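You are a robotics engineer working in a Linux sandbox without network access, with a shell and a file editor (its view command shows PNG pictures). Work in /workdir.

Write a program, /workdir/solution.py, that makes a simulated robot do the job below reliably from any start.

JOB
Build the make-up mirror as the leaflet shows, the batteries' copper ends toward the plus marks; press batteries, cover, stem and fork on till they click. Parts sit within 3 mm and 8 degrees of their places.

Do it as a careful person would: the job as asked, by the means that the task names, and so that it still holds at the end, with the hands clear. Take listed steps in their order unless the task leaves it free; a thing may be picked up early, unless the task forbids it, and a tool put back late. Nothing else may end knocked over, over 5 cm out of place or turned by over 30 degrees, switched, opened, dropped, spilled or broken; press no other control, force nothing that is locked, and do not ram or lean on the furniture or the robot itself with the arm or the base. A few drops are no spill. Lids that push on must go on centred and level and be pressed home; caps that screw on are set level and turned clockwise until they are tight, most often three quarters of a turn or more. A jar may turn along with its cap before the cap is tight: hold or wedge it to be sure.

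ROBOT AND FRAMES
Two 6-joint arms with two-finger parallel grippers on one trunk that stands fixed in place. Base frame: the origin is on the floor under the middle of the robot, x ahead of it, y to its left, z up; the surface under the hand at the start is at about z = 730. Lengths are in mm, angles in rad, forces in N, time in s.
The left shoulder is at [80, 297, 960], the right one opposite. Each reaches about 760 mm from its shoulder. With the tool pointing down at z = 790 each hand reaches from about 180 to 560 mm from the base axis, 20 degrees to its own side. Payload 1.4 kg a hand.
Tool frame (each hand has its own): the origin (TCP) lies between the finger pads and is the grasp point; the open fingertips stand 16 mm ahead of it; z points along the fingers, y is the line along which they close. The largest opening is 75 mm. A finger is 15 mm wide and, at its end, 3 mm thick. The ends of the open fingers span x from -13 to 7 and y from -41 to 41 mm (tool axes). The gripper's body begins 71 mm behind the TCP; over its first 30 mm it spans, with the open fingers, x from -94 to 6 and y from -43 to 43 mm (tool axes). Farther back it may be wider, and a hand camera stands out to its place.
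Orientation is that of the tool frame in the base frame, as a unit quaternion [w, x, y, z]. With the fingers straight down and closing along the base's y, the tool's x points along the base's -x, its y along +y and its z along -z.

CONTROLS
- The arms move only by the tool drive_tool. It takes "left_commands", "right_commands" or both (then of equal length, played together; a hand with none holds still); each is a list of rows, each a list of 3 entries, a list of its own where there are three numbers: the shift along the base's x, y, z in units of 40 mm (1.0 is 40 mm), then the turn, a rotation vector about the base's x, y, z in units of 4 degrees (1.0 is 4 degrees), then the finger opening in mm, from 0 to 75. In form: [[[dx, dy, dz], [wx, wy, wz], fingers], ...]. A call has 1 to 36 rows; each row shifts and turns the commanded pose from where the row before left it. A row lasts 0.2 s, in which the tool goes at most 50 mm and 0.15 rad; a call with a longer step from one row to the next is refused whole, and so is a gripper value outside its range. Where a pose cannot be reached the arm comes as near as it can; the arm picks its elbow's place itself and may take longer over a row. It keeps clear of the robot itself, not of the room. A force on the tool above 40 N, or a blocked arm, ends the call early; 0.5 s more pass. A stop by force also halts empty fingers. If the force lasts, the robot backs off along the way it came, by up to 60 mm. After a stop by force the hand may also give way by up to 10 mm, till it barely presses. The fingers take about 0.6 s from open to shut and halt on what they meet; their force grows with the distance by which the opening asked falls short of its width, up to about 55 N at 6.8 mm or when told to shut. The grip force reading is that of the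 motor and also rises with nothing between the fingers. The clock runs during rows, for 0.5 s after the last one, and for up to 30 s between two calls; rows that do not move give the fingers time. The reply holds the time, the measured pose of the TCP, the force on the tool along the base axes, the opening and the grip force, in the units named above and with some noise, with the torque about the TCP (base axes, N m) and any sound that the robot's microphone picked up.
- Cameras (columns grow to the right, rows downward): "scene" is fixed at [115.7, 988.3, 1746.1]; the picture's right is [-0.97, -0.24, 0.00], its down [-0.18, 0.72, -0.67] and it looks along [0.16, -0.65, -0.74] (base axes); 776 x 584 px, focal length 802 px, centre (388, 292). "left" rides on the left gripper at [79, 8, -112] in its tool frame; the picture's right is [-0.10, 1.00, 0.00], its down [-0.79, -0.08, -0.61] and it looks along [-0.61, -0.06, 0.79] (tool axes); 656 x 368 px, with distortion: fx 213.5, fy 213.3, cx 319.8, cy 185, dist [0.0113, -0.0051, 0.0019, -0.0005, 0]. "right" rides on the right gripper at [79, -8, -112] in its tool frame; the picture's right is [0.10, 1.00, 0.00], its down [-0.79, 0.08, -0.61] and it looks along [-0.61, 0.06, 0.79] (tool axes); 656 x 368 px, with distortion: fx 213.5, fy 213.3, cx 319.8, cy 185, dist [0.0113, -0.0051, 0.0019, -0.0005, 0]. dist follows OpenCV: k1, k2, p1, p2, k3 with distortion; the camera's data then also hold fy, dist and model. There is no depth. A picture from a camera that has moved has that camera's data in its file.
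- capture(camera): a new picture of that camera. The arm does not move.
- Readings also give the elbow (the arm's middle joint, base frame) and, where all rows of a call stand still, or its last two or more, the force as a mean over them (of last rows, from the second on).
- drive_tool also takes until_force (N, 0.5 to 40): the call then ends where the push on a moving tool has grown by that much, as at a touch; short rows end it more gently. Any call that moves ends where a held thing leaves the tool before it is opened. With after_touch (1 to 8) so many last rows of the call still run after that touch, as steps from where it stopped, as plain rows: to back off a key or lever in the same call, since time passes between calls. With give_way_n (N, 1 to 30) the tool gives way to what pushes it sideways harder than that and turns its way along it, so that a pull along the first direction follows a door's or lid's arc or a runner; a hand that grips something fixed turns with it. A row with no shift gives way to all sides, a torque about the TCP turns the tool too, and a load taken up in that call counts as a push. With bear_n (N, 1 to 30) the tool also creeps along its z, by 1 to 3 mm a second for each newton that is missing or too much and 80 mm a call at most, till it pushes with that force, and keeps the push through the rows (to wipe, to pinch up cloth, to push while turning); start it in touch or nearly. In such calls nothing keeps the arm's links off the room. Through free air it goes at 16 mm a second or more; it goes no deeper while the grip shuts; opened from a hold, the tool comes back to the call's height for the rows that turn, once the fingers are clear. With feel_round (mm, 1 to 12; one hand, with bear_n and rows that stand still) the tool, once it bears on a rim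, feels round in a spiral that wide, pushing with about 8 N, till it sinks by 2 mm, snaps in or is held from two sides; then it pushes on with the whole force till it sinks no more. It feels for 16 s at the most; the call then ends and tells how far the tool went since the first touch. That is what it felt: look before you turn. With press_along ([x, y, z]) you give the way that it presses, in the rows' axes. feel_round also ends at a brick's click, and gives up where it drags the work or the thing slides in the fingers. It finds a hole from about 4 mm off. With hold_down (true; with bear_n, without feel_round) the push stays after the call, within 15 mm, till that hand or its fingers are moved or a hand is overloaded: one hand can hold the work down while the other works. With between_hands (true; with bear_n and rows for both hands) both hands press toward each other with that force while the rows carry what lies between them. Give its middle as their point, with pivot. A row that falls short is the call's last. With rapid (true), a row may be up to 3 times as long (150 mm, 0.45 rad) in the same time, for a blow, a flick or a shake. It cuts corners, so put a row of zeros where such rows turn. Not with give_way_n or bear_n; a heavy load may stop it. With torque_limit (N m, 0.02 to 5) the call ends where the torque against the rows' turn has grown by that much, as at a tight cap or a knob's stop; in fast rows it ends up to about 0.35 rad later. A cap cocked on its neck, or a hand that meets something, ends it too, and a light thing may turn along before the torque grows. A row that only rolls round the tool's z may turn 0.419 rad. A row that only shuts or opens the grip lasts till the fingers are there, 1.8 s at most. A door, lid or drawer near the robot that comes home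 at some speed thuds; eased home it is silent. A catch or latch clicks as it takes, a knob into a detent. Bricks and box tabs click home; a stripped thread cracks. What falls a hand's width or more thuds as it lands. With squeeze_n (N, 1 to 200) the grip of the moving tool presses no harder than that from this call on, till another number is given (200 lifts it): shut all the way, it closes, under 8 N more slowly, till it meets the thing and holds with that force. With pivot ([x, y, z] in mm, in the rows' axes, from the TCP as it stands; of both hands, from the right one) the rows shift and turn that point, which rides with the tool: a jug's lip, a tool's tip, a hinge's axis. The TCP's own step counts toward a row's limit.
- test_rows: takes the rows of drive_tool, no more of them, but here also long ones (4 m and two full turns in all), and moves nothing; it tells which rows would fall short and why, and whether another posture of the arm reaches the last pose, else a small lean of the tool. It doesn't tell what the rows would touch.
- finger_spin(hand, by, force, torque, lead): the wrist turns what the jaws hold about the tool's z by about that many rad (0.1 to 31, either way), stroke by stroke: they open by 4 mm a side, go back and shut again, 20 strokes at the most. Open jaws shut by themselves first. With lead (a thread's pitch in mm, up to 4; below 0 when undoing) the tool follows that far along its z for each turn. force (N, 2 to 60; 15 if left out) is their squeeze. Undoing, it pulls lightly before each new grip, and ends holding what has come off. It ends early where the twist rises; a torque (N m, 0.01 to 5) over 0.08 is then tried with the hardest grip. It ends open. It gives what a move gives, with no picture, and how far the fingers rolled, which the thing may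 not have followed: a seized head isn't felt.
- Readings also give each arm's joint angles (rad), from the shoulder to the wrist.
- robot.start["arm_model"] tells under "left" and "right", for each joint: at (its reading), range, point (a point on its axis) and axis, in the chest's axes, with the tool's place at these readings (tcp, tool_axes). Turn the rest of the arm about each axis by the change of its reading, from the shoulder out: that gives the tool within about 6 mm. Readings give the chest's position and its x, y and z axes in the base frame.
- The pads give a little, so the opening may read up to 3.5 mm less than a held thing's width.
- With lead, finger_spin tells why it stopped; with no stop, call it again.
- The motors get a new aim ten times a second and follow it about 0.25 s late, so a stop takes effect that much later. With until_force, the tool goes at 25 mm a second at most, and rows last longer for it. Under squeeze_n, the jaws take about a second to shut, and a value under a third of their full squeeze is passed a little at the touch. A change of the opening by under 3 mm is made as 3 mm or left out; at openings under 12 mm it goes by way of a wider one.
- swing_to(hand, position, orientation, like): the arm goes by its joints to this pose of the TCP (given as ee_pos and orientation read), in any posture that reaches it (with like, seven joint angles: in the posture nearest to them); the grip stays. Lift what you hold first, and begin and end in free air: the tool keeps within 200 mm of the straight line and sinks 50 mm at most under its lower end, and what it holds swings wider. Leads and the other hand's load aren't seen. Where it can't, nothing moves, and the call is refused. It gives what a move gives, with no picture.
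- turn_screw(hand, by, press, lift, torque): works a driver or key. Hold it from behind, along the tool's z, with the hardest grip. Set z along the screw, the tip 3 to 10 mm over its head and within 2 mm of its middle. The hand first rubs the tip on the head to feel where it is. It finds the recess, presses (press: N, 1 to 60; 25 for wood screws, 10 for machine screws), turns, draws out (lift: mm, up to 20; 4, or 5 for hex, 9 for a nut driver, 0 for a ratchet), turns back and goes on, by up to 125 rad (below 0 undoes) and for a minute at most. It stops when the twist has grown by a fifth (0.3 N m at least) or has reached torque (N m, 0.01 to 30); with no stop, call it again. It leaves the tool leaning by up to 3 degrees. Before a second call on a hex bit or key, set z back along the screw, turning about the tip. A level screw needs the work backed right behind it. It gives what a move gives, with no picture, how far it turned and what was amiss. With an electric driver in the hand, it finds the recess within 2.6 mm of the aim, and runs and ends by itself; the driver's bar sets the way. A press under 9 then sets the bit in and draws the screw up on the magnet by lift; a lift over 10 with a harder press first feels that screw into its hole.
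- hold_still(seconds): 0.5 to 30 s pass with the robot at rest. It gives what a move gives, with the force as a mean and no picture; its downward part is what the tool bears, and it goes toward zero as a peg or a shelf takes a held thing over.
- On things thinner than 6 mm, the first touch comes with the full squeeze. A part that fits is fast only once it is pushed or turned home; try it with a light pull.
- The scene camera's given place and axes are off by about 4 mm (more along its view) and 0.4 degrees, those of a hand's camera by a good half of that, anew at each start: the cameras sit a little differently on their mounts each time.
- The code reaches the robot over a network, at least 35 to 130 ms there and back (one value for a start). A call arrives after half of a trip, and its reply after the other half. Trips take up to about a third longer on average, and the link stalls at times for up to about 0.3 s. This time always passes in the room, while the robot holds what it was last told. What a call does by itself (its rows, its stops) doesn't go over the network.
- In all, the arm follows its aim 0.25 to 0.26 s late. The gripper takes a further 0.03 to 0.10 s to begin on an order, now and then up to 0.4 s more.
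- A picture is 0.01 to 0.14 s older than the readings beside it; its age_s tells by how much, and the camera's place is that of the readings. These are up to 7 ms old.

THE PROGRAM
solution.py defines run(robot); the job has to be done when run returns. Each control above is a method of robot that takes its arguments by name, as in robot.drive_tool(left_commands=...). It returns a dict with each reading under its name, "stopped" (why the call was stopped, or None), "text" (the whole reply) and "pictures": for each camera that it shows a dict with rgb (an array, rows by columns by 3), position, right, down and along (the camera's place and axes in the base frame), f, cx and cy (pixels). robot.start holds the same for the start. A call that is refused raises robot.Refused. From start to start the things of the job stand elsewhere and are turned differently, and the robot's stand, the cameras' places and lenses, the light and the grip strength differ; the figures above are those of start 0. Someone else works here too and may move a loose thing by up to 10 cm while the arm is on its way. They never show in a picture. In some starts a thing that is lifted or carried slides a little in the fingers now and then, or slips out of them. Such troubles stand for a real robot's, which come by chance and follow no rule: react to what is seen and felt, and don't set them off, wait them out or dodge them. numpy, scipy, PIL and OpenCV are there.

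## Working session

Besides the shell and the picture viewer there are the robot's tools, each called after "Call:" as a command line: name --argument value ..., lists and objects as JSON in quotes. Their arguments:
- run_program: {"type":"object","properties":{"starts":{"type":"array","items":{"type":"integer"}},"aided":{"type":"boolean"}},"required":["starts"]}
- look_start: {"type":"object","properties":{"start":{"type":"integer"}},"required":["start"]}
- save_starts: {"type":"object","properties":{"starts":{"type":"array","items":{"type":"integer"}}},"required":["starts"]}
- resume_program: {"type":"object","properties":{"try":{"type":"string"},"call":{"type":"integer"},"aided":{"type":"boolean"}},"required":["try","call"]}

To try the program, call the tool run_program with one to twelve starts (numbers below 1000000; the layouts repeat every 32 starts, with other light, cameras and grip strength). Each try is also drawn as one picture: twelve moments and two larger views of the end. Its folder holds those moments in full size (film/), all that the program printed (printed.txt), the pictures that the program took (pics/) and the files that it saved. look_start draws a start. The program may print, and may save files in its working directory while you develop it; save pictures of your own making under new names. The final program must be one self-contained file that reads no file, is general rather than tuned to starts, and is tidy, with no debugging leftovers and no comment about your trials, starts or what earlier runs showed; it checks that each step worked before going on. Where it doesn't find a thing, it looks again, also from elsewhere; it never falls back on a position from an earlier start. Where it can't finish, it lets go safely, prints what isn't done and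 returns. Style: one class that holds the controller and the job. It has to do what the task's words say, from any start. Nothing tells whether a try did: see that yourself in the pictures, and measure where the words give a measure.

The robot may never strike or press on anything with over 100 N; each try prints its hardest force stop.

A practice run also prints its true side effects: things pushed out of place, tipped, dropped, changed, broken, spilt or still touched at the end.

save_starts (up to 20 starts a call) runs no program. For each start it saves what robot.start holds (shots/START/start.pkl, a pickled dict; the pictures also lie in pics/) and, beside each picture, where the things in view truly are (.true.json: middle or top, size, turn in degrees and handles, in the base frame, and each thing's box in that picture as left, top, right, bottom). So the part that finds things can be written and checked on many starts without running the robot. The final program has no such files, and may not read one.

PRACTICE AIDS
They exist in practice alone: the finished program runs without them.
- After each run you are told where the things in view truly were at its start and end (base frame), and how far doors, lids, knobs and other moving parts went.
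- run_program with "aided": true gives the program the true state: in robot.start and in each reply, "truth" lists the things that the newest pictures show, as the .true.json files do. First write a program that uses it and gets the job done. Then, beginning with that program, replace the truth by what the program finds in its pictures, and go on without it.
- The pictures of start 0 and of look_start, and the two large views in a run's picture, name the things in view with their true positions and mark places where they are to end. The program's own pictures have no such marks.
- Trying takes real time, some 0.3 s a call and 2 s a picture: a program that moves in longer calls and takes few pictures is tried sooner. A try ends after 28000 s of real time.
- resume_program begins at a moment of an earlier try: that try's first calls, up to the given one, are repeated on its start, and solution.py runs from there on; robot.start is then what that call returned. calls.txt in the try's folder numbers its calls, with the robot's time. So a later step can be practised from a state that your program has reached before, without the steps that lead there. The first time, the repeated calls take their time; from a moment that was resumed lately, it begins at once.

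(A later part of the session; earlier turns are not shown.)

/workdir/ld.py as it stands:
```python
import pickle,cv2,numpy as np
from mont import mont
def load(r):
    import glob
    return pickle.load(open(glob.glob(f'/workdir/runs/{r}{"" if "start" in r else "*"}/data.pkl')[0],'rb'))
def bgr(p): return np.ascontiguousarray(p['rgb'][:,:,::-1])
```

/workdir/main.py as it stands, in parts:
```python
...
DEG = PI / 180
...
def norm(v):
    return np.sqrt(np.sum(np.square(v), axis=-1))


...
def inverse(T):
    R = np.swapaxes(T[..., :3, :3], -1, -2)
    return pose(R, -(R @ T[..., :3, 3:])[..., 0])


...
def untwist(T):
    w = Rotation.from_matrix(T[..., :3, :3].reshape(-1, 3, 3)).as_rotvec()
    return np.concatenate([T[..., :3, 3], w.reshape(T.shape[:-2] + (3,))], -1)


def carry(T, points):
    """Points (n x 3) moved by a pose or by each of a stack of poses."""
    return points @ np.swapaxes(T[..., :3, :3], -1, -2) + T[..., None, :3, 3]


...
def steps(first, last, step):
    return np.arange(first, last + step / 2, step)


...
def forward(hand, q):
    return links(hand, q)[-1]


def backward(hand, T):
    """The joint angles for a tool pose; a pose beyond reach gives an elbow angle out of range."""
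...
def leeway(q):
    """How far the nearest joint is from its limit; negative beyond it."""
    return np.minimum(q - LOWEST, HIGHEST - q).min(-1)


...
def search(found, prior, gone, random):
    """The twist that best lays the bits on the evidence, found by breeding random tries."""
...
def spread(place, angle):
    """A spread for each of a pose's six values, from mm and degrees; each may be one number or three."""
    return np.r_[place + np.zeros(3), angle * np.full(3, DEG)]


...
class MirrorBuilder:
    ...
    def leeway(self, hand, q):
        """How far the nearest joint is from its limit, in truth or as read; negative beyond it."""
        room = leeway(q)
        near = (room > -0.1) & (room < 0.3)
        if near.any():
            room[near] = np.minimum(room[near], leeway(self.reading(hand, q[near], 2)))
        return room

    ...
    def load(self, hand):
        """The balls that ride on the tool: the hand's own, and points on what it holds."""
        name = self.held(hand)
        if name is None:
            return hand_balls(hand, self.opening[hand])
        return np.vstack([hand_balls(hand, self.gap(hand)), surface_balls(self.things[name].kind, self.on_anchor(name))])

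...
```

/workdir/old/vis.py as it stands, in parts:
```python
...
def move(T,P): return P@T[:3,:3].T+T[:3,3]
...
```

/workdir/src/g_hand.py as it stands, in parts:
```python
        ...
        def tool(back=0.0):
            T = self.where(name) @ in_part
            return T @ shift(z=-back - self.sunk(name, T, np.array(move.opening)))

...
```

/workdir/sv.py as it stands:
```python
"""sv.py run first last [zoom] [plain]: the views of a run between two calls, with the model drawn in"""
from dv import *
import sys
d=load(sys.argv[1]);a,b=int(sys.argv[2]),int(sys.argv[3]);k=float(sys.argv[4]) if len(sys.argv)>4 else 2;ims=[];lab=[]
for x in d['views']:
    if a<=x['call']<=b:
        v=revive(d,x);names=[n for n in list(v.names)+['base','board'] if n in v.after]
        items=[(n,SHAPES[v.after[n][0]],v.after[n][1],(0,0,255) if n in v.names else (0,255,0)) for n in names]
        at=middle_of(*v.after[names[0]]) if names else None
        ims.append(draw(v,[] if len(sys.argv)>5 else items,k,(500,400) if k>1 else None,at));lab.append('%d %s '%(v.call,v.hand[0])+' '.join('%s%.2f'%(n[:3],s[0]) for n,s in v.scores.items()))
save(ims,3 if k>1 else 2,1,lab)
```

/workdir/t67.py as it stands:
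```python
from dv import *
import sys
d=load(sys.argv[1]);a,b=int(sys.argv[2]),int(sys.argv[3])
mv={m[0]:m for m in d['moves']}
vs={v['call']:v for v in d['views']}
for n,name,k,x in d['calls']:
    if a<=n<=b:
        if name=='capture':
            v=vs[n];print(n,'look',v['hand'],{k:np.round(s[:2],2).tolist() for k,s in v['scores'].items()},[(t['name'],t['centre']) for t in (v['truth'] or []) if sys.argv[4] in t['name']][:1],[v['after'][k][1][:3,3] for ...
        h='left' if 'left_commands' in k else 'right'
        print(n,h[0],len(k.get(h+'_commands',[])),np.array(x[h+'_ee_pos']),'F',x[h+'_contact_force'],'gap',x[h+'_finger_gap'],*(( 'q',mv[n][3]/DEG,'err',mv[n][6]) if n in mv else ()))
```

Call:
run_program --starts '[244,248,250,230,202,203,205,206]' --aided true

```text
start 244: the program ran to its end; ended at 724 s after 297 calls; force stops 0; side effects: none; picture: runs/069_start244/film.png
truly, at the start (base frame, mm): earring dish middle [418.0, -321.0, 749.0], turned 60.0 degrees; round mirror middle [656.0, -228.0, 799.0], turned -86.0 degrees; battery middle [371.0, 247.0, 742.0], turned 32.0 degrees; battery middle [704.0, 161.0, 744.0], turned -166.0 degrees; battery cover middle [389.0, 69.0, 750.0], turned 164.0 degrees; mirror stem middle [687.0, -48.0, 754.0], turned 32.0 degrees; mirror fork middle [534.0, 236.0, 751.0], turned -51.0 degrees; blue work board middle [556.0, -9.0, 766.0], turned -86.0 degrees; mirror base middle [576.0, -8.0, 758.0], turned -86.0 degrees
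truly, at the end (base frame, mm): earring dish middle [579.0, -73.0, 774.0], turned -41.0 degrees; round mirror middle [656.0, -228.0, 799.0], turned -86.0 degrees; battery cover middle [571.0, 56.0, 774.0], turned -86.0 degrees; mirror stem middle [787.0, 10.0, 744.0], turned 26.0 degrees; mirror fork middle [534.0, 236.0, 751.0], turned -51.0 degrees
Giving up: the stem was missed by the fingers; the stem cannot be moved by either hand.
Not fitted: stem, fork, mirror.
+Pfirs ~+Pseco +Pcove +dish [170 stem was missed by the fingers][183 stem cannot be moved by either hand][194 stem cannot be moved by either hand][205 stem cannot be moved by either hand][216 stem cannot be moved by either hand][227 stem cannot be moved by either hand][238 stem cannot be moved by either hand][250 stem cannot be moved by either hand][261 stem cannot be moved by either hand][273 stem cannot be moved by either hand][284 stem cannot be moved by either hand][296 stem cannot be moved by either hand] real 1471 cpu 99

start 248: the program ran to its end; ended at 673 s after 312 calls; force stops 0; side effects: none; picture: runs/069_start248/film.png
truly, at the start (base frame, mm): earring dish middle [422.0, -402.0, 752.0], turned 10.0 degrees; round mirror middle [579.0, -325.0, 799.0], turned -92.0 degrees; battery middle [462.0, 44.0, 747.0], turned 39.0 degrees; battery middle [526.0, 102.0, 747.0], turned -132.0 degrees; battery cover middle [441.0, 216.0, 752.0], turned 32.0 degrees; mirror stem middle [331.0, -160.0, 749.0], turned -168.0 degrees; mirror fork middle [674.0, 132.0, 744.0], turned -65.0 degrees; mirror base middle [521.0, -98.0, 758.0], turned -92.0 degrees; blue work board middle [501.0, -97.0, 766.0], turned -92.0 degrees
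truly, at the end (base frame, mm): earring dish middle [493.0, -170.0, 774.0], turned 21.0 degrees; round mirror middle [500.0, -107.0, 934.0], turned -95.0 degrees; battery cover middle [505.0, -43.0, 774.0], turned -95.0 degrees; mirror stem middle [499.0, -107.0, 812.0], turned 175.0 degrees; mirror fork middle [499.0, -107.0, 896.0], turned 85.0 degrees
[45 first battery is not where it was]+Pfirs +Pseco +Pcove +dish +Pstem ~+Pfork D+mirr dish  real 1607 cpu 70

start 250: the program ran to its end; ended at 928 s after 418 calls; force stops 0; side effects: none; picture: runs/069_start250/film.png
truly, at the start (base frame, mm): earring dish middle [676.0, -139.0, 752.0], turned -86.0 degrees; round mirror middle [617.0, -115.0, 799.0], turned -88.0 degrees; battery middle [373.0, 380.0, 747.0], turned -30.0 degrees; battery middle [676.0, 314.0, 744.0], turned 164.0 degrees; battery cover middle [399.0, 118.0, 752.0], turned -88.0 degrees; mirror stem middle [389.0, -104.0, 750.0], turned 117.0 degrees; mirror fork middle [584.0, 358.0, 751.0], turned 96.0 degrees; blue work board middle [524.0, 106.0, 766.0], turned -88.0 degrees; mirror base middle [544.0, 107.0, 758.0], turned -88.0 degrees
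truly, at the end (base frame, mm): earring dish middle [510.0, 30.0, 774.0], turned -31.0 degrees; round mirror middle [512.0, 93.0, 934.0], turned -93.0 degrees; battery cover middle [516.0, 158.0, 774.0], turned 87.0 degrees; mirror stem middle [512.0, 94.0, 812.0], turned 176.0 degrees; mirror fork middle [512.0, 94.0, 896.0], turned 87.0 degrees
+Pfirs ~+Pseco +Pcove ~+dish [178 stem slipped out of the fingers][200 stem slipped out of the fingers]+Pstem ~[268 fork slipped out of the fingers]----+Pfork D+mirr dish  real 2229 cpu 110

start 230: the program ran to its end; ended at 610 s after 286 calls; force stops 0; side effects: none; picture: runs/069_start230/film.png
truly, at the start (base frame, mm): earring dish middle [408.0, -415.0, 747.0], turned 115.0 degrees; round mirror middle [565.0, -306.0, 799.0], turned -96.0 degrees; battery middle [665.0, -24.0, 744.0], turned -180.0 degrees; battery middle [548.0, 116.0, 747.0], turned -52.0 degrees; battery cover middle [372.0, 151.0, 751.0], turned 32.0 degrees; mirror stem middle [372.0, -105.0, 754.0], turned 35.0 degrees; mirror fork middle [538.0, 182.0, 751.0], turned 55.0 degrees; blue work board middle [503.0, -74.0, 766.0], turned -96.0 degrees; mirror base middle [523.0, -76.0, 758.0], turned -96.0 degrees
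truly, at the end (base frame, mm): earring dish middle [517.0, -140.0, 774.0], turned -152.0 degrees; round mirror middle [523.0, -76.0, 934.0], turned -96.0 degrees; battery cover middle [529.0, -12.0, 774.0], turned 84.0 degrees; mirror stem middle [523.0, -76.0, 812.0], turned 174.0 degrees; mirror fork middle [523.0, -76.0, 896.0], turned 84.0 degrees
~+Pfirs ~+Pseco +Pcove +dish +Pstem +Pfork +mirr dish  real 1447 cpu 70

start 202: the program ran to its end; ended at 600 s after 280 calls; force stops 0; side effects: none; picture: runs/069_start202/film.png
truly, at the start (base frame, mm): earring dish middle [365.0, -375.0, 747.0], turned 81.0 degrees; round mirror middle [509.0, -264.0, 799.0], turned -95.0 degrees; battery middle [393.0, 231.0, 747.0], turned 166.0 degrees; battery middle [628.0, 133.0, 737.0], turned 93.0 degrees; battery cover middle [295.0, 51.0, 750.0], turned 166.0 degrees; mirror stem middle [400.0, -272.0, 754.0], turned -38.0 degrees; mirror fork middle [508.0, 121.0, 751.0], turned -35.0 degrees; mirror base middle [465.0, -34.0, 758.0], turned -95.0 degrees; blue work board middle [445.0, -32.0, 766.0], turned -95.0 degrees
truly, at the end (base frame, mm): earring dish middle [460.0, -98.0, 774.0], turned -165.0 degrees; round mirror middle [465.0, -33.0, 934.0], turned -95.0 degrees; battery cover middle [471.0, 30.0, 774.0], turned 85.0 degrees; mirror stem middle [465.0, -34.0, 812.0], turned -96.0 degrees; mirror fork middle [465.0, -34.0, 896.0], turned 85.0 degrees
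+Pfirs [66 second battery is not where it was][81 second battery slipped out of the fingers]+Pseco [121 cover slipped out of the fingers]+Pcove +dish +Pstem +Pfork +mirr dish  real 1405 cpu 69

start 203: the program ran to its end; ended at 566 s after 267 calls; force stops 0; side effects: none; picture: runs/069_start203/film.png
truly, at the start (base frame, mm): earring dish middle [232.0, -310.0, 751.0], turned -121.0 degrees; round mirror middle [467.0, -252.0, 799.0], turned -87.0 degrees; battery middle [559.0, 57.0, 737.0], turned 50.0 degrees; battery middle [478.0, 205.0, 747.0], turned -91.0 degrees; battery cover middle [218.0, 78.0, 752.0], turned 80.0 degrees; mirror stem middle [226.0, -228.0, 749.0], turned 150.0 degrees; mirror fork middle [303.0, 283.0, 751.0], turned 14.0 degrees; mirror base middle [390.0, -31.0, 758.0], turned -87.0 degrees; blue work board middle [370.0, -32.0, 766.0], turned -87.0 degrees; make-up mirror leaflet middle [693.0, 18.0, 863.0], turned -76.0 degrees
truly, at the end (base frame, mm): earring dish middle [393.0, -95.0, 774.0], turned -8.0 degrees; round mirror middle [390.0, -30.0, 934.0], turned -87.0 degrees; battery cover middle [386.0, 33.0, 774.0], turned 93.0 degrees; mirror stem middle [390.0, -31.0, 812.0], turned -176.0 degrees; mirror fork middle [390.0, -31.0, 896.0], turned 93.0 degrees
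+Pfirs ~+Pseco +Pcove +dish ~+Pstem +Pfork +mirr dish  real 1361 cpu 64

start 205: the program ran to its end; ended at 496 s after 231 calls; force stops 0; side effects: none; picture: runs/069_start205/film.png
truly, at the start (base frame, mm): earring dish middle [352.0, -280.0, 746.0], turned 63.0 degrees; round mirror middle [531.0, -144.0, 799.0], turned -88.0 degrees; battery middle [552.0, 188.0, 747.0], turned -106.0 degrees; battery middle [608.0, 319.0, 737.0], turned -55.0 degrees; battery cover middle [575.0, 111.0, 752.0], turned 173.0 degrees; mirror stem middle [469.0, -101.0, 754.0], turned -93.0 degrees; mirror fork middle [381.0, 398.0, 750.0], turned -29.0 degrees
truly, at the end (base frame, mm): earring dish middle [459.0, 14.0, 774.0], turned 108.0 degrees; round mirror middle [457.0, 78.0, 934.0], turned -88.0 degrees; battery cover middle [454.0, 142.0, 774.0], turned 92.0 degrees; mirror stem middle [457.0, 78.0, 812.0], turned -178.0 degrees; mirror fork middle [457.0, 78.0, 896.0], turned 92.0 degrees
+Pfirs +Pseco +Pcove +dish +Pstem +Pfork +mirr dish  real 1160 cpu 45

start 206: the program ran to its end; ended at 650 s after 292 calls; force stops 0; side effects: none; picture: runs/069_start206/film.png
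truly, at the start (base frame, mm): earring dish middle [372.0, -245.0, 752.0], turned 75.0 degrees; round mirror middle [461.0, -228.0, 799.0], turned -95.0 degrees; battery middle [429.0, 247.0, 747.0], turned 127.0 degrees; battery middle [249.0, 159.0, 737.0], turned 75.0 degrees; battery cover middle [298.0, 319.0, 752.0], turned 64.0 degrees; mirror stem middle [552.0, -42.0, 749.0], turned 84.0 degrees; mirror fork middle [597.0, 242.0, 747.0], turned 96.0 degrees; mirror base middle [417.0, 2.0, 758.0], turned -95.0 degrees; blue work board middle [397.0, 4.0, 766.0], turned -95.0 degrees
truly, at the end (base frame, mm): earring dish middle [411.0, -61.0, 774.0], turned -60.0 degrees; round mirror middle [417.0, 3.0, 934.0], turned -96.0 degrees; battery cover middle [423.0, 66.0, 774.0], turned -95.0 degrees; mirror stem middle [417.0, 2.0, 812.0], turned 174.0 degrees; mirror fork middle [417.0, 2.0, 896.0], turned 84.0 degrees
~+Pfirs +Pseco +Pcove +dish ~+Pstem ~+Pfork +mirr dish  real 1561 cpu 72
```

```bash
cd /workdir && export OMP_NUM_THREADS=1 OPENBLAS_NUM_THREADS=1; sed -n '/dish DONE/,/cannot/p' runs/069_start244/log.txt | cut -c1-200; python t67.py 069_start244 160 172 'mirror stem' | sed 's/array//g' | cut -c1-220; grep -h -m1 'plan stem' runs/0*_start{84,116,148,180,212}/log.txt; python sv.py 069_start244 160 169
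```

```text
  157 dish DONE [-0.2  1.1  0.7  0.1 -0.1 -0.1] t=335
  157 plan stem r w18 tilt 38 1 cost 10.1 spot
  170 TROUBLE the stem was missed by the fingers
  177 spot stem True [782.3   5.2 742.3]
  183 TROUBLE the stem cannot be moved by either hand
160 r 10 [662.5 -65.4 786.4] F [0.9, 0.3, 0.6] gap 32.0 q [25.86 76.9  31.87 42.69 -2.22 88.99] err [-3.49 -1.36  2.3 ]
161 look right {'base': [0.65, 224.2], 'stem': [0.37, 144.56]} [('mirror stem', [688.0, -48.0, 754.0])] [([ 656.09, -227.21,  799.  ]), ([707.72, -92.35, 755.69])]
162 r 5 [656.8 -69.8 777.3] F [-3.1, -1.6, 0.3] gap 32.0 q [25.7  76.81 33.31 43.01 -2.34 89.09] err [-9.43 -4.94 -6.41]
163 r 3 [668.2 -60.7 797.9] F [0.0, 0.8, -1.7] gap 32.0 q [25.62 76.79 30.74 42.4  -1.46 90.36] err [-0.57  0.11 -3.55]
164 r 3 [670.7 -61.1 788.9] F [-1.7, -1.2, 0.9] gap 32.0 q [25.61 76.69 32.73 39.67 -1.48 90.42] err [-2.2   0.25  0.32]
165 r 2 [669.1 -62.5 774. ] F [-3.1, -1.4, -0.6] gap 32.0 q [25.66 78.54 32.17 39.11 -1.84 89.68] err [ -4.93  -1.44 -13.62]
166 r 2 [676.3 -59.5 782.6] F [-2.0, -0.1, -0.1] gap 32.0 q [25.65 78.62 31.37 37.77 -2.09 89.61] err [-0.94  0.08 -3.85]
167 r 6 [666.9 -64.2 766.6] F [-2.0, -1.3, 1.2] gap 32.0 q [25.74 77.97 34.57 37.4  -2.3  89.16] err [-0.65  0.92  5.05]
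168 r 7 [668.7 -64.1 765.2] F [3.1, 1.1, 4.6] gap 32.0 q [25.63 78.48 34.12 36.95 -2.46 89.17] err [1.48 0.19 6.05]
169 r 3 [657.6 -68.8 754.3] F [0.4, 0.1, 0.0] gap 0.0
170 r 3 [671.  -63.4 763.7] F [2.4, 1.5, 2.1] gap 32.0
171 r 9 [647.6 -72.9 796.5] F [3.6, 1.7, 0.0] gap 32.0 q [25.76 65.98 52.12 31.71 -2.62 88.74] err [-2.6  -1.56 -5.96]
172 r 6 [632.9 -67.1 879.7] F [4.5, 2.6, 0.5] gap 0.0 q [ 29.61  56.38  54.6   34.42 -12.98  76.22] err [-2.87  0.38 -6.1 ]
  163 plan stem r w18 tilt 36 11 cost 11.6 spot
  158 plan stem r w18 tilt 39 10 cost 9.6 spot
  163 plan stem r w18 tilt 36 25 cost 11.9 spot
  174 plan stem r w18 tilt 39 19 cost 10.7 spot
  167 plan stem r w18 tilt 36 20 cost 11.7 spot
  156 plan stem r w18 tilt 36 10 cost 9.8 spot
```

View /workdir/v/a.png

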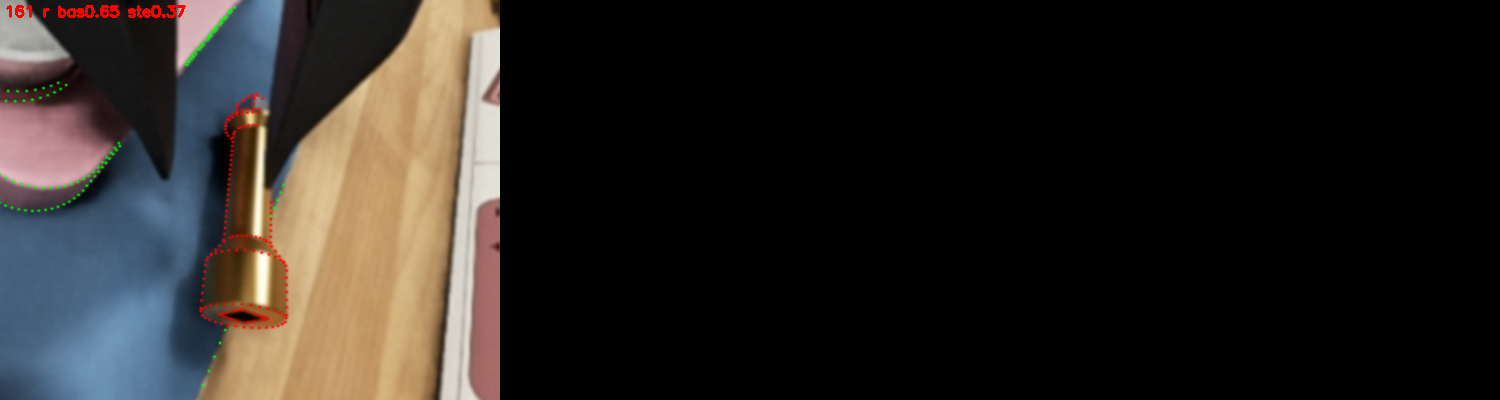

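```bash
cd /workdir && export OMP_NUM_THREADS=1 OPENBLAS_NUM_THREADS=1; cat > t102.py <<'E'
"""the first grasp of a part: its middle in the tool's frame, and the fingertips' heights"""
from dv import *
import re
np.set_printoptions(precision=1,suppress=True)
name=sys.argv[1]
for r in sys.argv[2:]:
    try: d=load(r)
    except Exception: continue
    n=int(re.search(r'(\d+) plan '+name,open('runs/%s/log.txt'%r).read())[1]);print(r)
    shut=next(c for c in d['calls'] if c[0]>n and 'squeeze_n' in c[2]);F={c[0]:c[3] for c in d['calls']}
    v=[v for v in d['views'] if v['call']<shut[0]][-1];S=v['after'][name][1]
    for m in d['moves']:
        if m[0]==v['call']-1 or shut[0]-3<=m[0]<shut[0]:
            h=m[1];T=forward(h,m[3]);g=F[m[0]][h+'_finger_gap'];A=carry(inverse(T)@S,np.c_[np.zeros((100,2)),np.arange(100)]);k=np.abs(A[:,0]).argmin()
            print('  ',m[0],'elbow %.1f'%(m[3][2]/DEG),'gap',g,'axis at',k,A[k],'tips z',carry(T,np.array([[2,-g/2-2.5,16],[2,g/2+2.5,16]]))[:,2]-740,'F',F[m[0]][h+'_contact_force'])
    print('   shut',shut[3][h+'_finger_gap'])
E
python t102.py stem 069_start244 050_start212 046_start180 045_start180 042_start148 041_start116 052_start136 057_start168 063_start200
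```

```text
Traceback (most recent call last):
  File "/workdir/t102.py", line 5, in <module>
    name=sys.argv[1]
         ^^^
NameError: name 'sys' is not defined. Did you forget to import 'sys'?
```

```bash
cd /workdir && export OMP_NUM_THREADS=1 OPENBLAS_NUM_THREADS=1; sed -i 's/^import re/import re,sys/' t102.py; python t102.py stem 069_start244 050_start212 046_start180 045_start180 042_start148 041_start116 052_start136
```

```text
069_start244
   160 elbow 31.9 gap 32.0 axis at 43 [  0.3 -13.5  45.3] tips z [42.8 25.1] F [0.9, 0.3, 0.6]
   166 elbow 31.4 gap 32.0 axis at 42 [-0.  -0.8 33.7] tips z [39.1 19.4] F [-2.0, -0.1, -0.1]
   167 elbow 34.6 gap 32.0 axis at 42 [  0.3 -17.3  27.6] tips z [25.3  6.8] F [-2.0, -1.3, 1.2]
   168 elbow 34.1 gap 32.0 axis at 41 [ -0.4 -16.5  25.5] tips z [23.9  5.2] F [3.1, 1.1, 4.6]
   shut 0.0
050_start212
   159 elbow 33.1 gap 31.9 axis at 44 [-0.2 -9.9 42.5] tips z [40.8 22.7] F [-3.8, -1.7, 0.7]
   164 elbow 31.6 gap 31.9 axis at 43 [-0.1 -5.7 36.1] tips z [37.3 18.6] F [-1.5, -1.0, 0.2]
   165 elbow 32.0 gap 31.9 axis at 42 [-0.1 -0.1 34.6] tips z [39.1 19.6] F [0.7, -0.5, 0.6]
   166 elbow 32.6 gap 31.9 axis at 41 [ -0.1 -10.8  24.6] tips z [25.   6.1] F [-3.0, -1.2, 1.4]
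   shut 0.0
046_start180
   171 elbow 47.5 gap 32.0 axis at 55 [-0.2  4.4 37.1] tips z [18.6 39.6] F [-5.5, -2.5, 0.8]
   173 elbow 48.2 gap 32.0 axis at 53 [-0.1  1.3 35.8] tips z [18.8 40.3] F [2.3, 1.6, -1.4]
   174 elbow 35.7 gap 32.0 axis at 54 [ 0.4  4.5 17.1] tips z [ 2.4 23. ] F [-2.4, -0.4, 1.4]
   shut 15.9
045_start180
   177 elbow 54.2 gap 32.0 axis at 45 [-0.5 -3.9 37.9] tips z [40.6 17.3] F [-4.5, -1.5, 1.5]
   179 elbow 54.3 gap 32.0 axis at 41 [-0.4 -2.8 39. ] tips z [42.3 18.8] F [-0.7, -1.4, -0.2]
   180 elbow 54.3 gap 32.0 axis at 42 [-0.1  0.3 38.4] tips z [43.8 20. ] F [-0.1, -0.1, -0.1]
   181 elbow 41.2 gap 32.0 axis at 45 [ 0.3  0.9 13.6] tips z [25.1  1.5] F [-5.2, -1.9, 1.0]
   shut 16.6
042_start148
   166 elbow 47.1 gap 32.0 axis at 55 [-0.2  0.3 37.7] tips z [21.4 42.5] F [-5.1, -2.3, 0.2]
   168 elbow 32.4 gap 31.8 axis at 53 [ 0.   4.7 13.5] tips z [-0.3 19.9] F [-4.7, -2.2, 8.4]
   shut 16.7
041_start116
   163 elbow 52.4 gap 31.9 axis at 42 [ 0.5  0.9 37.9] tips z [43.7 21.1] F [-5.4, -2.8, 0.2]
   165 elbow 41.4 gap 31.9 axis at 42 [-0.   0.5 13.1] tips z [24.1  1.3] F [-4.2, -1.5, 0.9]
   shut 16.8
052_start136
   146 elbow 54.3 gap 31.9 axis at 43 [ 0.5 -6.4 35.5] tips z [27.6  4.7] F [-3.8, -2.7, 1.4]
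   148 elbow 54.2 gap 31.9 axis at 45 [-0.4 -0.8 35.8] tips z [31.3  7.8] F [1.3, 0.1, -0.3]
   149 elbow 54.2 gap 31.9 axis at 41 [-0.   0.  34.9] tips z [31.3  7.6] F [1.3, 1.4, -0.7]
   150 elbow 45.0 gap 31.9 axis at 42 [-0.   0.8 13.2] tips z [15.3 -8.6] F [-4.8, -2.2, 1.9]
   shut 16.8
```

```bash
cd /workdir && export OMP_NUM_THREADS=1 OPENBLAS_NUM_THREADS=1; cat > t103.py <<'E'
"""tool error at each closing of the fingers"""
from dv import *
import re,sys,glob
np.set_printoptions(precision=1,suppress=True)
E=[]
for f in sorted(g for p in sys.argv[1:] for g in glob.glob('runs/%s*/log.txt'%p)):
    try: d=load(f.split('/')[1])
    except Exception: continue
    L=open(f).read();M={m[0]:m for m in d['moves']}
    for c in d['calls']:
        if 'squeeze_n' in c[2] and c[0]-1 in M:
            m=M[c[0]-1];h=m[1];T=forward(h,m[3]);G=forward(h,m[2][-1]);p=M.get(c[0]-2)
            if p is not None and norm((forward(h,p[2][-1])-G)[:3,3])<6: G=forward(h,p[2][-1])
            e=(inverse(T)@G)[:3,3];t=[l for l in L.split('\n') if 'TROUBLE' in l and 0<=int(l.split()[0])-c[0]<4];E.append(e)
            if abs(e[0])>4.5 or abs(e[1])>4.5 or e[2]>4.5 or any('missed' in x for x in t): print(f[5:17],c[0],'sq',c[2]['squeeze_n'],e,'leeway %.2f'%leeway(m[2][-1]),'gap',c[3][h+'_finger_gap'],[x[13:45] for x in t])
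print(len(E),np.percentile(np.abs(E),[50,90,99],axis=0))
E
python t103.py 05 06
```

```text
050_start212 167 sq 200 [-2.4  1.9  4.2] leeway -0.28 gap 0.0 [' the stem was missed by the fing']
052_start135 76 sq 45 [-2.   1.5  6.2] leeway 0.54 gap 12.8 []
057_start165 47 sq 45 [-4.6 -2.2  0.7] leeway 0.70 gap 12.8 []
057_start167 66 sq 45 [-6.5  0.7  1.7] leeway 0.96 gap 12.9 []
057_start167 105 sq 45 [-2.4  2.9  4.9] leeway 0.52 gap 12.6 []
057_start168 48 sq 45 [-0.7 -0.6  7.3] leeway 0.71 gap 49.3 []
058_start175 142 sq 200 [-2.   1.8 10.8] leeway -0.01 gap 16.8 []
058_start175 170 sq 200 [-3.9 -4.8 -1. ] leeway 0.54 gap 9.6 []
058_start175 305 sq 14 [-5.9 -2.9 -4.6] leeway 0.51 gap 14.0 []
058_start178 43 sq 45 [-0.1  4.6  0.4] leeway 0.18 gap 12.8 []
060_start176 242 sq 14 [ 1.1  5.  -5.8] leeway 0.22 gap 14.4 []
062_start189 185 sq 200 [-1.6 -7.  -0. ] leeway 0.33 gap 9.4 []
063_start199 89 sq 45 [-4.6  0.1  3. ] leeway 0.52 gap 12.7 []
066_start198 349 sq 200 [-5.   1.2 -2. ] leeway 0.12 gap 9.6 []
069_start244 169 sq 200 [-0.6  3.1  2.2] leeway -0.28 gap 0.0 [' the stem was missed by the fing']
739 [[0.9 0.8 0.6]
 [2.4 2.  1.9]
 [3.9 4.  4.4]]
```

```bash
cd /workdir && ./ed <<'E'
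@@ src/g_hand.py
<<<<
            if norm(untwist(inverse(move.tool) @ tool()) / spread(9, 11)) > 1:
====
            beyond_reach = self.leeway(hand, backward(hand, tool(steps(0, 24, 12)))).min() < -0.07
            if beyond_reach or norm(untwist(inverse(move.tool) @ tool()) / spread(9, 11)) > 1:
>>>>
E
echo '069_start244/ck_157.pkl' > resume.txt; sed -n '/stem DONE/,/fork DONE/p' runs/069_start250/log.txt | tail -9 | cut -c1-150
```

```text
  275 spot fork True [ 471.  -105.4  752.4]
  275 plan fork r w10 tilt 22 70 cost 3.9 seat
  295 peck False t0(0.9 -0.0 22.2) (0.1 2.9 14.5) j(-1.2 0.8 13.1) j(-0.5 0.9 12.8)
  304 peck False t1(-1.0 -1.4 19.9) (-1.6 0.7 14.0) j(-0.8 1.0 13.7) j(-0.0 1.5 13.4)
  315 peck False t4(-1.2 -0.3 21.1) (-2.3 1.1 14.7) j(-1.6 1.3 14.2) j(-1.1 1.6 14.1)
  323 peck False t0(-0.7 -1.2 21.4) (-0.4 0.1 12.8) j(-1.5 -0.6 12.6) j(-0.5 0.2 12.3) j(-2.0 -5.4 2.2)
  330 peck True t0(3.5 -0.9 20.5) (2.4 1.5 14.0) j(-0.5 -2.5 4.1) (0.3 0.6 1.6)
  344 press True 4 20N[-0.8 -1.4 -0.4]
  346 fork DONE  t=769
```

Call:
resume_program --try "069_start244" --call 157 --aided true

```text
start 244: the program ran to its end; ended at 704 s after 166 calls; force stops 0; side effects: none; picture: runs/070_start244/film.png
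truly, at the start (base frame, mm): earring dish middle [418.0, -321.0, 749.0], turned 60.0 degrees; round mirror middle [656.0, -228.0, 799.0], turned -86.0 degrees; battery middle [371.0, 247.0, 742.0], turned 32.0 degrees; battery middle [704.0, 161.0, 744.0], turned -166.0 degrees; battery cover middle [389.0, 69.0, 750.0], turned 164.0 degrees; mirror stem middle [687.0, -48.0, 754.0], turned 32.0 degrees; mirror fork middle [534.0, 236.0, 751.0], turned -51.0 degrees; blue work board middle [556.0, -9.0, 766.0], turned -86.0 degrees; mirror base middle [576.0, -8.0, 758.0], turned -86.0 degrees
truly, at the end (base frame, mm): earring dish middle [538.0, -87.0, 774.0], turned -48.0 degrees; round mirror middle [539.0, -23.0, 934.0], turned -93.0 degrees; battery cover middle [542.0, 41.0, 774.0], turned -92.0 degrees; mirror stem middle [540.0, -23.0, 812.0], turned -94.0 degrees; mirror fork middle [540.0, -23.0, 896.0], turned 87.0 degrees
~+Pstem +Pfork D+mirr dish  real 1008 cpu 48
```

```bash
cd /workdir && cat solution.py && grep -n 'beyond_reach\|HOPELESS\|MOST_DRAWN\|ENOUGH' main.py | cut -c1-120; ls runs | tail -3; df -h . | tail -1
```

```text
import sys; sys.path.insert(0,'/workdir')
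import dev
def run(robot): dev.job(robot)
464:HOPELESS = 20.0
465:MOST_DRAWN = 45.0
1650:        spent = self.draws > 2 or self.board_gone() > MOST_DRAWN - 14
1651:        if cost < (3.5 if name == 'mirror' else HOPELESS) or spent or not (racked and aboard):
1691:            beyond_reach = self.leeway(hand, backward(hand, tool(steps(0, 24, 12)))).min() < -0.07
1692:            if beyond_reach or norm(untwist(inverse(move.tool) @ tool()) / spread(9, 11)) > 1:
1758:            if untwist(inverse(start) @ self.where('board'))[5] < -swing * DEG or self.board_gone() + 6.2 * wound >
2000:        if move.cost > HOPELESS and not in_hand and self.inspect(name):
069_start248
069_start250
070_start244
/dev/vda        252G   11G   71G  14% /
```

Call:
run_program --starts '[276,209,211,213,214,215,217,219]' --aided true

```text
start 276: the program ran to its end; ended at 705 s after 311 calls; force stops 0; side effects: none; picture: runs/071_start276/film.png
truly, at the start (base frame, mm): earring dish middle [418.0, -321.0, 749.0], turned 60.0 degrees; round mirror middle [656.0, -228.0, 799.0], turned -86.0 degrees; battery middle [371.0, 247.0, 742.0], turned 32.0 degrees; battery middle [704.0, 161.0, 744.0], turned -166.0 degrees; battery cover middle [389.0, 69.0, 750.0], turned 164.0 degrees; mirror stem middle [687.0, -48.0, 754.0], turned 32.0 degrees; mirror fork middle [534.0, 236.0, 751.0], turned -51.0 degrees
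truly, at the end (base frame, mm): earring dish middle [541.0, -87.0, 774.0], turned -49.0 degrees; round mirror middle [543.0, -22.0, 934.0], turned -93.0 degrees; battery cover middle [545.0, 41.0, 774.0], turned -91.0 degrees; mirror stem middle [542.0, -23.0, 812.0], turned 178.0 degrees; mirror fork middle [542.0, -23.0, 896.0], turned 88.0 degrees
+Pfirs ~+Pseco +Pcove +dish ~+Pstem +Pfork D+mirr dish  real 1788 cpu 86

start 209: the program ran to its end; ended at 804 s after 361 calls; force stops 0; side effects: none; picture: runs/071_start209/film.png
truly, at the start (base frame, mm): earring dish middle [360.0, -337.0, 752.0], turned -33.0 degrees; round mirror middle [489.0, -293.0, 799.0], turned -88.0 degrees; battery middle [380.0, 90.0, 747.0], turned -98.0 degrees; battery middle [525.0, 199.0, 747.0], turned -89.0 degrees; battery cover middle [599.0, -8.0, 742.0], turned -58.0 degrees; mirror stem middle [548.0, -129.0, 749.0], turned 17.0 degrees; mirror fork middle [513.0, 80.0, 749.0], turned -61.0 degrees; mirror base middle [415.0, -71.0, 758.0], turned -88.0 degrees; blue work board middle [395.0, -72.0, 766.0], turned -88.0 degrees
truly, at the end (base frame, mm): earring dish middle [417.0, -135.0, 774.0], turned -129.0 degrees; round mirror middle [414.0, -70.0, 934.0], turned -88.0 degrees; battery cover middle [412.0, -7.0, 774.0], turned -87.0 degrees; mirror stem middle [415.0, -71.0, 812.0], turned 92.0 degrees; mirror fork middle [415.0, -71.0, 896.0], turned 92.0 degrees
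+Pfirs +Pseco +Pcove +dish [133 stem is not where it was][141 stem is not where it was]~[210 stem slipped out of the fingers][228 stem slipped out of the fingers]+Pstem ~+Pfork +mirr dish  real 1829 cpu 126

start 211: the program ran to its end; ended at 573 s after 270 calls; force stops 0; side effects: none; picture: runs/071_start211/film.png
truly, at the start (base frame, mm): earring dish middle [586.0, -283.0, 752.0], turned 13.0 degrees; round mirror middle [533.0, -234.0, 799.0], turned -96.0 degrees; battery middle [286.0, 185.0, 737.0], turned -44.0 degrees; battery middle [443.0, 307.0, 747.0], turned -63.0 degrees; battery cover middle [646.0, 83.0, 748.0], turned 93.0 degrees; mirror stem middle [488.0, -153.0, 754.0], turned -67.0 degrees; mirror fork middle [560.0, 258.0, 751.0], turned -59.0 degrees
truly, at the end (base frame, mm): earring dish middle [484.0, -67.0, 774.0], turned 63.0 degrees; round mirror middle [490.0, -4.0, 934.0], turned -95.0 degrees; battery cover middle [497.0, 60.0, 774.0], turned 84.0 degrees; mirror stem middle [490.0, -4.0, 812.0], turned -95.0 degrees; mirror fork middle [490.0, -4.0, 896.0], turned 85.0 degrees
+Pfirs +Pseco -+Pcove +dish +Pstem ~+Pfork +mirr dish  real 1379 cpu 51

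start 213: the program ran to its end; ended at 587 s after 273 calls; force stops 0; side effects: none; picture: runs/071_start213/film.png
truly, at the start (base frame, mm): earring dish middle [403.0, -436.0, 752.0], turned -98.0 degrees; round mirror middle [544.0, -365.0, 799.0], turned -95.0 degrees; battery middle [547.0, 15.0, 747.0], turned -94.0 degrees; battery middle [631.0, 41.0, 747.0], turned -10.0 degrees; battery cover middle [349.0, -42.0, 752.0], turned -170.0 degrees; mirror stem middle [440.0, -265.0, 754.0], turned -73.0 degrees; mirror fork middle [326.0, 101.0, 745.0], turned 44.0 degrees; mirror base middle [498.0, -135.0, 758.0], turned -95.0 degrees; blue work board middle [478.0, -133.0, 766.0], turned -95.0 degrees
truly, at the end (base frame, mm): earring dish middle [493.0, -198.0, 774.0], turned 85.0 degrees; round mirror middle [499.0, -135.0, 934.0], turned -95.0 degrees; battery cover middle [504.0, -71.0, 774.0], turned -95.0 degrees; mirror stem middle [499.0, -135.0, 812.0], turned 175.0 degrees; mirror fork middle [499.0, -135.0, 896.0], turned 85.0 degrees
+Pfirs +Pseco +Pcove +dish ~+Pstem +Pfork +mirr dish  real 1445 cpu 69

start 214: the program ran to its end; ended at 756 s after 336 calls; force stops 0; side effects: none; picture: runs/071_start214/film.png
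truly, at the start (base frame, mm): earring dish middle [263.0, -206.0, 752.0], turned 175.0 degrees; round mirror middle [477.0, -158.0, 799.0], turned -91.0 degrees; battery middle [330.0, 357.0, 747.0], turned 150.0 degrees; battery middle [309.0, 206.0, 747.0], turned 34.0 degrees; battery cover middle [241.0, 81.0, 751.0], turned 43.0 degrees; mirror stem middle [276.0, 3.0, 754.0], turned 58.0 degrees; mirror fork middle [518.0, 256.0, 751.0], turned -125.0 degrees; mirror base middle [414.0, 68.0, 758.0], turned -91.0 degrees; blue work board middle [394.0, 68.0, 766.0], turned -91.0 degrees
truly, at the end (base frame, mm): earring dish middle [413.0, 3.0, 774.0], turned 80.0 degrees; round mirror middle [414.0, 69.0, 934.0], turned -91.0 degrees; battery cover middle [414.0, 132.0, 774.0], turned -91.0 degrees; mirror stem middle [414.0, 68.0, 812.0], turned -180.0 degrees; mirror fork middle [414.0, 68.0, 896.0], turned 89.0 degrees
+Pfirs +Pseco +Pcove +dish ~[148 stem slipped out of the fingers]~[189 stem slipped out of the fingers]+Pstem ~[238 fork slipped out of the fingers]~+Pfork +mirr dish  real 1749 cpu 101

start 215: the program ran to its end; ended at 646 s after 313 calls; force stops 0; side effects: none; picture: runs/071_start215/film.png
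truly, at the start (base frame, mm): earring dish middle [387.0, -309.0, 752.0], turned -135.0 degrees; round mirror middle [469.0, -270.0, 799.0], turned -89.0 degrees; battery middle [370.0, 105.0, 747.0], turned -67.0 degrees; battery middle [532.0, 234.0, 744.0], turned -162.0 degrees; battery cover middle [264.0, 20.0, 752.0], turned 6.0 degrees; mirror stem middle [382.0, -233.0, 754.0], turned 99.0 degrees; mirror fork middle [408.0, 261.0, 749.0], turned 74.0 degrees; mirror base middle [399.0, -47.0, 758.0], turned -89.0 degrees; blue work board middle [379.0, -47.0, 766.0], turned -89.0 degrees
truly, at the end (base frame, mm): earring dish middle [400.0, -110.0, 774.0], turned 58.0 degrees; round mirror middle [400.0, -46.0, 934.0], turned -90.0 degrees; battery cover middle [398.0, 18.0, 774.0], turned -89.0 degrees; mirror stem middle [399.0, -46.0, 812.0], turned -179.0 degrees; mirror fork middle [399.0, -46.0, 896.0], turned 91.0 degrees
~+Pfirs +Pseco ----+Pcove +dish +Pstem [232 fork slipped out of the fingers]+Pfork +mirr dish  real 1621 cpu 76

start 217: the program ran to its end; ended at 651 s after 303 calls; force stops 0; side effects: none; picture: runs/071_start217/film.png
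truly, at the start (base frame, mm): earring dish middle [319.0, -212.0, 748.0], turned 141.0 degrees; round mirror middle [564.0, -169.0, 799.0], turned -87.0 degrees; battery middle [343.0, 323.0, 747.0], turned -39.0 degrees; battery middle [644.0, 281.0, 737.0], turned -140.0 degrees; battery cover middle [302.0, 121.0, 750.0], turned -160.0 degrees; mirror stem middle [645.0, -119.0, 749.0], turned -1.0 degrees; mirror fork middle [612.0, 191.0, 749.0], turned -178.0 degrees; mirror base middle [487.0, 52.0, 758.0], turned -87.0 degrees; blue work board middle [467.0, 51.0, 766.0], turned -87.0 degrees
truly, at the end (base frame, mm): earring dish middle [454.0, -26.0, 774.0], turned -79.0 degrees; round mirror middle [457.0, 38.0, 934.0], turned -92.0 degrees; battery cover middle [459.0, 102.0, 774.0], turned 87.0 degrees; mirror stem middle [457.0, 38.0, 812.0], turned 89.0 degrees; mirror fork middle [457.0, 38.0, 896.0], turned 88.0 degrees
~+Pfirs +Pseco +Pcove +dish ~+Pstem +Pfork D+mirr dish  real 1601 cpu 67

start 219: the program ran to its end; ended at 1216 s after 714 calls; force stops 0; side effects: mirror head is still touched; picture: runs/071_start219/film.png
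truly, at the start (base frame, mm): earring dish middle [194.0, -254.0, 749.0], turned 62.0 degrees; round mirror middle [441.0, -227.0, 799.0], turned -92.0 degrees; battery middle [235.0, 94.0, 747.0], turned 136.0 degrees; battery middle [249.0, 41.0, 747.0], turned 19.0 degrees; battery cover middle [214.0, 193.0, 749.0], turned -96.0 degrees; mirror stem middle [393.0, -211.0, 754.0], turned 171.0 degrees; mirror fork middle [544.0, 267.0, 747.0], turned 87.0 degrees; mirror base middle [386.0, 0.0, 758.0], turned -92.0 degrees; blue work board middle [366.0, 1.0, 766.0], turned -92.0 degrees; make-up mirror leaflet middle [704.0, -80.0, 863.0], turned -108.0 degrees
truly, at the end (base frame, mm): earring dish middle [388.0, -60.0, 774.0], turned -156.0 degrees; round mirror middle [418.0, 40.0, 933.0], turned -91.0 degrees; battery cover middle [391.0, 68.0, 774.0], turned -92.0 degrees; mirror stem middle [389.0, 4.0, 812.0], turned -92.0 degrees; mirror fork middle [389.0, 4.0, 896.0], turned 88.0 degrees; mirror base middle [389.0, 4.0, 758.0], turned -92.0 degrees; blue work board middle [367.0, 3.0, 766.0], turned -92.0 degrees; make-up mirror leaflet middle [704.0, -80.0, 863.0], turned -108.0 degrees
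Giving up: 'dev time limit'.
CRASH KeyError('dev time limit') [('build', 2044), ('park', 1253), ('reach', 1240), ('follow', 1202)]
+Pfirs +Pseco ~+Pcove +dish +Pstem ~+Pfork --------------[379 mirror does not go into its seat]--------------[520 mirror does not go into its seat]--------------[664 mirror does not go into its seat]---- real 3603 cpu 123
```

```bash
cd /workdir && export OMP_NUM_THREADS=1 OPENBLAS_NUM_THREADS=1; sed -n '/fork DONE/,/TROUBLE/p' runs/071_start219/log.txt | cut -c1-140 | head -36; ls runs/071_start219 | tr '\n' ' '
```

```text
  224 fork DONE  t=466
  224 plan mirror r w14 tilt 24 24 cost 0.8 seat
  251 peck False t4(-0.3 1.3 30.4) (-1.5 0.6 30.7)
  261 peck False t4(-0.7 0.4 30.6) (-1.8 -0.0 30.4)
  270 peck False t4(-0.6 1.2 30.6) (-1.6 0.6 30.6)
  279 peck False t4(-0.1 0.8 30.5) (-0.8 0.4 30.6)
  289 peck False t4(-0.4 1.1 31.0) (-0.8 0.5 31.1)
  298 peck False t4(-1.5 -0.8 30.9) (-1.1 -0.2 30.9)
  307 peck False t4(-0.6 -0.5 31.2) (-1.2 0.1 31.0)
  323 peck False t4(2.1 -11.4 27.9) (-2.1 -10.0 27.2)
  333 peck False t4(-0.5 -11.4 27.7) (-3.7 -11.2 27.0)
  342 peck False t4(-0.1 -11.2 29.0) (-0.0 -10.3 28.8)
  351 peck False t4(0.1 -10.8 29.0) (0.1 -10.2 28.8)
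  361 peck False t4(0.6 -10.8 29.2) (-0.0 -10.1 29.0)
  370 peck False t4(-0.1 -11.0 29.0) (0.5 -10.6 28.9)
  379 peck False t4(0.5 -11.0 29.3) (-0.6 -10.4 29.1)
  379 TROUBLE the mirror does not go into its seat
calls.txt ck_105.pkl ck_119.pkl ck_128.pkl ck_140.pkl ck_144.pkl ck_153.pkl ck_171.pkl ck_180.pkl ck_188.pkl ck_196.pkl ck_212.pkl ck_224.pkl ck_236.pkl ck_37.pkl ck_380.pkl ck_45.pkl ck_521.pkl ck_58.pkl ck_66.pkl ck_665.pkl ck_80.pkl ck_89.pkl ck_97.pkl data.pkl film film.png log.txt pics printed.txt solution.py 
```

```bash
cd /workdir && export OMP_NUM_THREADS=1 OPENBLAS_NUM_THREADS=1; python t67.py 071_start219 226 254 'round mirror' | sed 's/array//g; s/\.0\b//g' | cut -c1-215; python sv.py 071_start219 228 244
```

```text
226 r 26 [ 440.6 -250.3  894.1] F [-2.5, 0.1, -0.2] gap 36 q [ 3.33 24.71 92.9  59.7  23.96 83.76] err [ 0.08  1.11 -0.64]
227 look right {'board': [0.7, 123.1], 'base': [0.66, 106.35], 'mirror': [0.61, 249.86]} [('round mirror', [441, -227, 799])] [([ 441.29, -224.57,  799.6 ])]
228 r 9 [ 441.9 -232.4  858.4] F [0.5, -0.1, 1.9] gap 36 q [ 6.   27.37 97.52 51.2  23.99 80.68] err [0.5  3.05 0.52]
229 look right {'board': [0.72, 120.67], 'base': [0.64, 89.21], 'mirror': [0.57, 291.8]} [('round mirror', [441, -227, 799])] [([ 441.17, -225.03,  800.26])]
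230 r 6 [ 442.2 -225.9  837. ] F [-0.4, -0.8, 1.2] gap 36 q [ 6.97 29.51 99.52 46.84 23.52 79.81] err [ 0.74 -0.94  0.13]
231 r 3 [ 441.5 -226.3  836.2] F [-0.8, -1, 1] gap 14
232 r 3 [ 441.5 -226.4  836.2] F [0.2, -1.1, 2.2] gap 13.8
233 r 8 [ 444.4 -227.5  878.6] F [0.4, -0.1, -3.3] gap 13.5 q [ 7.12 26.36 94.48 54.62 23.17 79.71] err [ 2.46  0.54 -2.86]
234 look right {'board': [0.71, 123.72], 'base': [0.68, 79.3], 'mirror': [0.37, 272.09]} [('round mirror', [440, -227, 810])] [([ 443.14, -224.3 ,  839.44])]
235 r 3 [ 444.4 -227.5  878.6] F [0.4, -0.1, -3.6] gap 13.5
236 look right {'board': [0.7, 123.82], 'base': [0.67, 79.37], 'mirror': [0.26, 180.02]} [('round mirror', [440, -227, 810])] [([ 443.1 , -224.76,  839.93])]
237 r 36 [ 388.     2.  1025.6] F [-2.7, -2, -2.9] gap 13.5
238 r 1 [ 387.6    2.1 1025.6] F [-2.9, -2.9, -3.2] gap 13.5 q [40.03 32.48 52.28 77.89 17.39 45.62] err [ 1.39 -0.46 -2.53]
239 look right {'board': [0.68, 119.22], 'base': [0.85, 73.92], 'fork': [0.3, 60.45], 'mirror': [0.25, 276.84]} [('round mirror', [385, 0, 956])] [([386.6 ,   2.12, 986.04])]
240 r 5 [ 388.     2.1 1006.1] F [2.3, 3.1, -0.4] gap 13.5 q [40.38 30.51 60.12 71.72 16.37 45.09] err [ 2.94 -0.87 -2.75]
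241 look right {'board': [0.7, 121.93], 'base': [0.85, 86.4], 'fork': [0.26, 77.63], 'mirror': [0.17, 176.91]} [('round mirror', [386, 0, 935])] [([387.16,   1.92, 965.71])]
242 l 36 [324.1  -2.4 939.5] F [-0.8, 1.6, -1.2] gap 0
243 l 2 [323.6  -5.1 935.1] F [-1.9, 2.7, -0.7] gap 0 q [-61.54  18.45  99.52  42.6   22.58 -40.69] err [-2.15 -0.82 -2.36]
244 look left {'board': [0.55, 100.83], 'base': [0.44, 190.19], 'stem': [0.22, 81.88], 'fork': [0.39, 364.69], 'mirror': [0.05, 364.11]} [('round mirror', [386, 0, 935])] [([387.05,   2.57, 965.73])]
245 r 2 [ 388.5    1.1 1006. ] F [1.4, 1, -0.5] gap 13.5 q [40.49 29.35 62.   70.19 16.33 44.99] err [ 1.3  -0.54  3.43]
246 r 2 [ 387.5    2.2 1004.4] F [-0.9, -1.7, -1.8] gap 13.5 q [40.61 29.3  62.23 69.95 16.56 44.58] err [0.12 0.06 2.65]
247 r 2 [ 387.4    2.5 1004.1] F [-1.6, -1, -0.4] gap 13.2 q [40.64 29.35 62.24 69.9  16.52 44.57] err [0.16 0.01 3.06]
248 r 2 [ 388.1    1.9 1004.1] F [-1.8, -1.3, -0.9] gap 13.2 q [40.55 29.36 62.21 69.87 16.41 44.29] err [0.54 0.12 3.62]
249 r 2 [ 388.1    1.9 1004. ] F [-3.1, -2.4, -0.6] gap 13.2 q [40.51 29.37 62.22 69.87 16.42 44.29] err [ 0.56 -0.44  3.28]
250 r 6 [ 386.5    2.1 1004.4] F [0.7, 0.8, 4.9] gap 13.2 q [40.5  26.58 66.84 66.   16.88 44.58] err [-0.64  0.35 19.56]
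251 r 3 [ 387.9    3.  1007.7] F [-3.3, -1.2, -3.4] gap 13.2 q [40.55 29.78 60.81 70.98 16.93 45.24] err [ 0.64  1.69 -0.13]
252 look right {'board': [0.69, 103.12], 'base': [0.84, 82.96], 'fork': [0.29, 59.58], 'mirror': [0.15, 174.91]} [('round mirror', [386, 0, 937])] [([386.26,   4.6 , 968.39])]
253 l 13 [317.8  14.5 910. ] F [1, 2, 0.7] gap 0 q [-71.98  35.91 102.21  40.3   66.91 -30.58] err [-0.97  0.12 -3.32]
254 look left {'board': [0.76, 86.36], 'base': [0.56, 165.34], 'stem': [0.34, 71.05], 'fork': [0.44, 281.4], 'mirror': [0.06, 339.54]} [('round mirror', [386, 0, 938])] [([386.23,   4.31, 968.59])]
```

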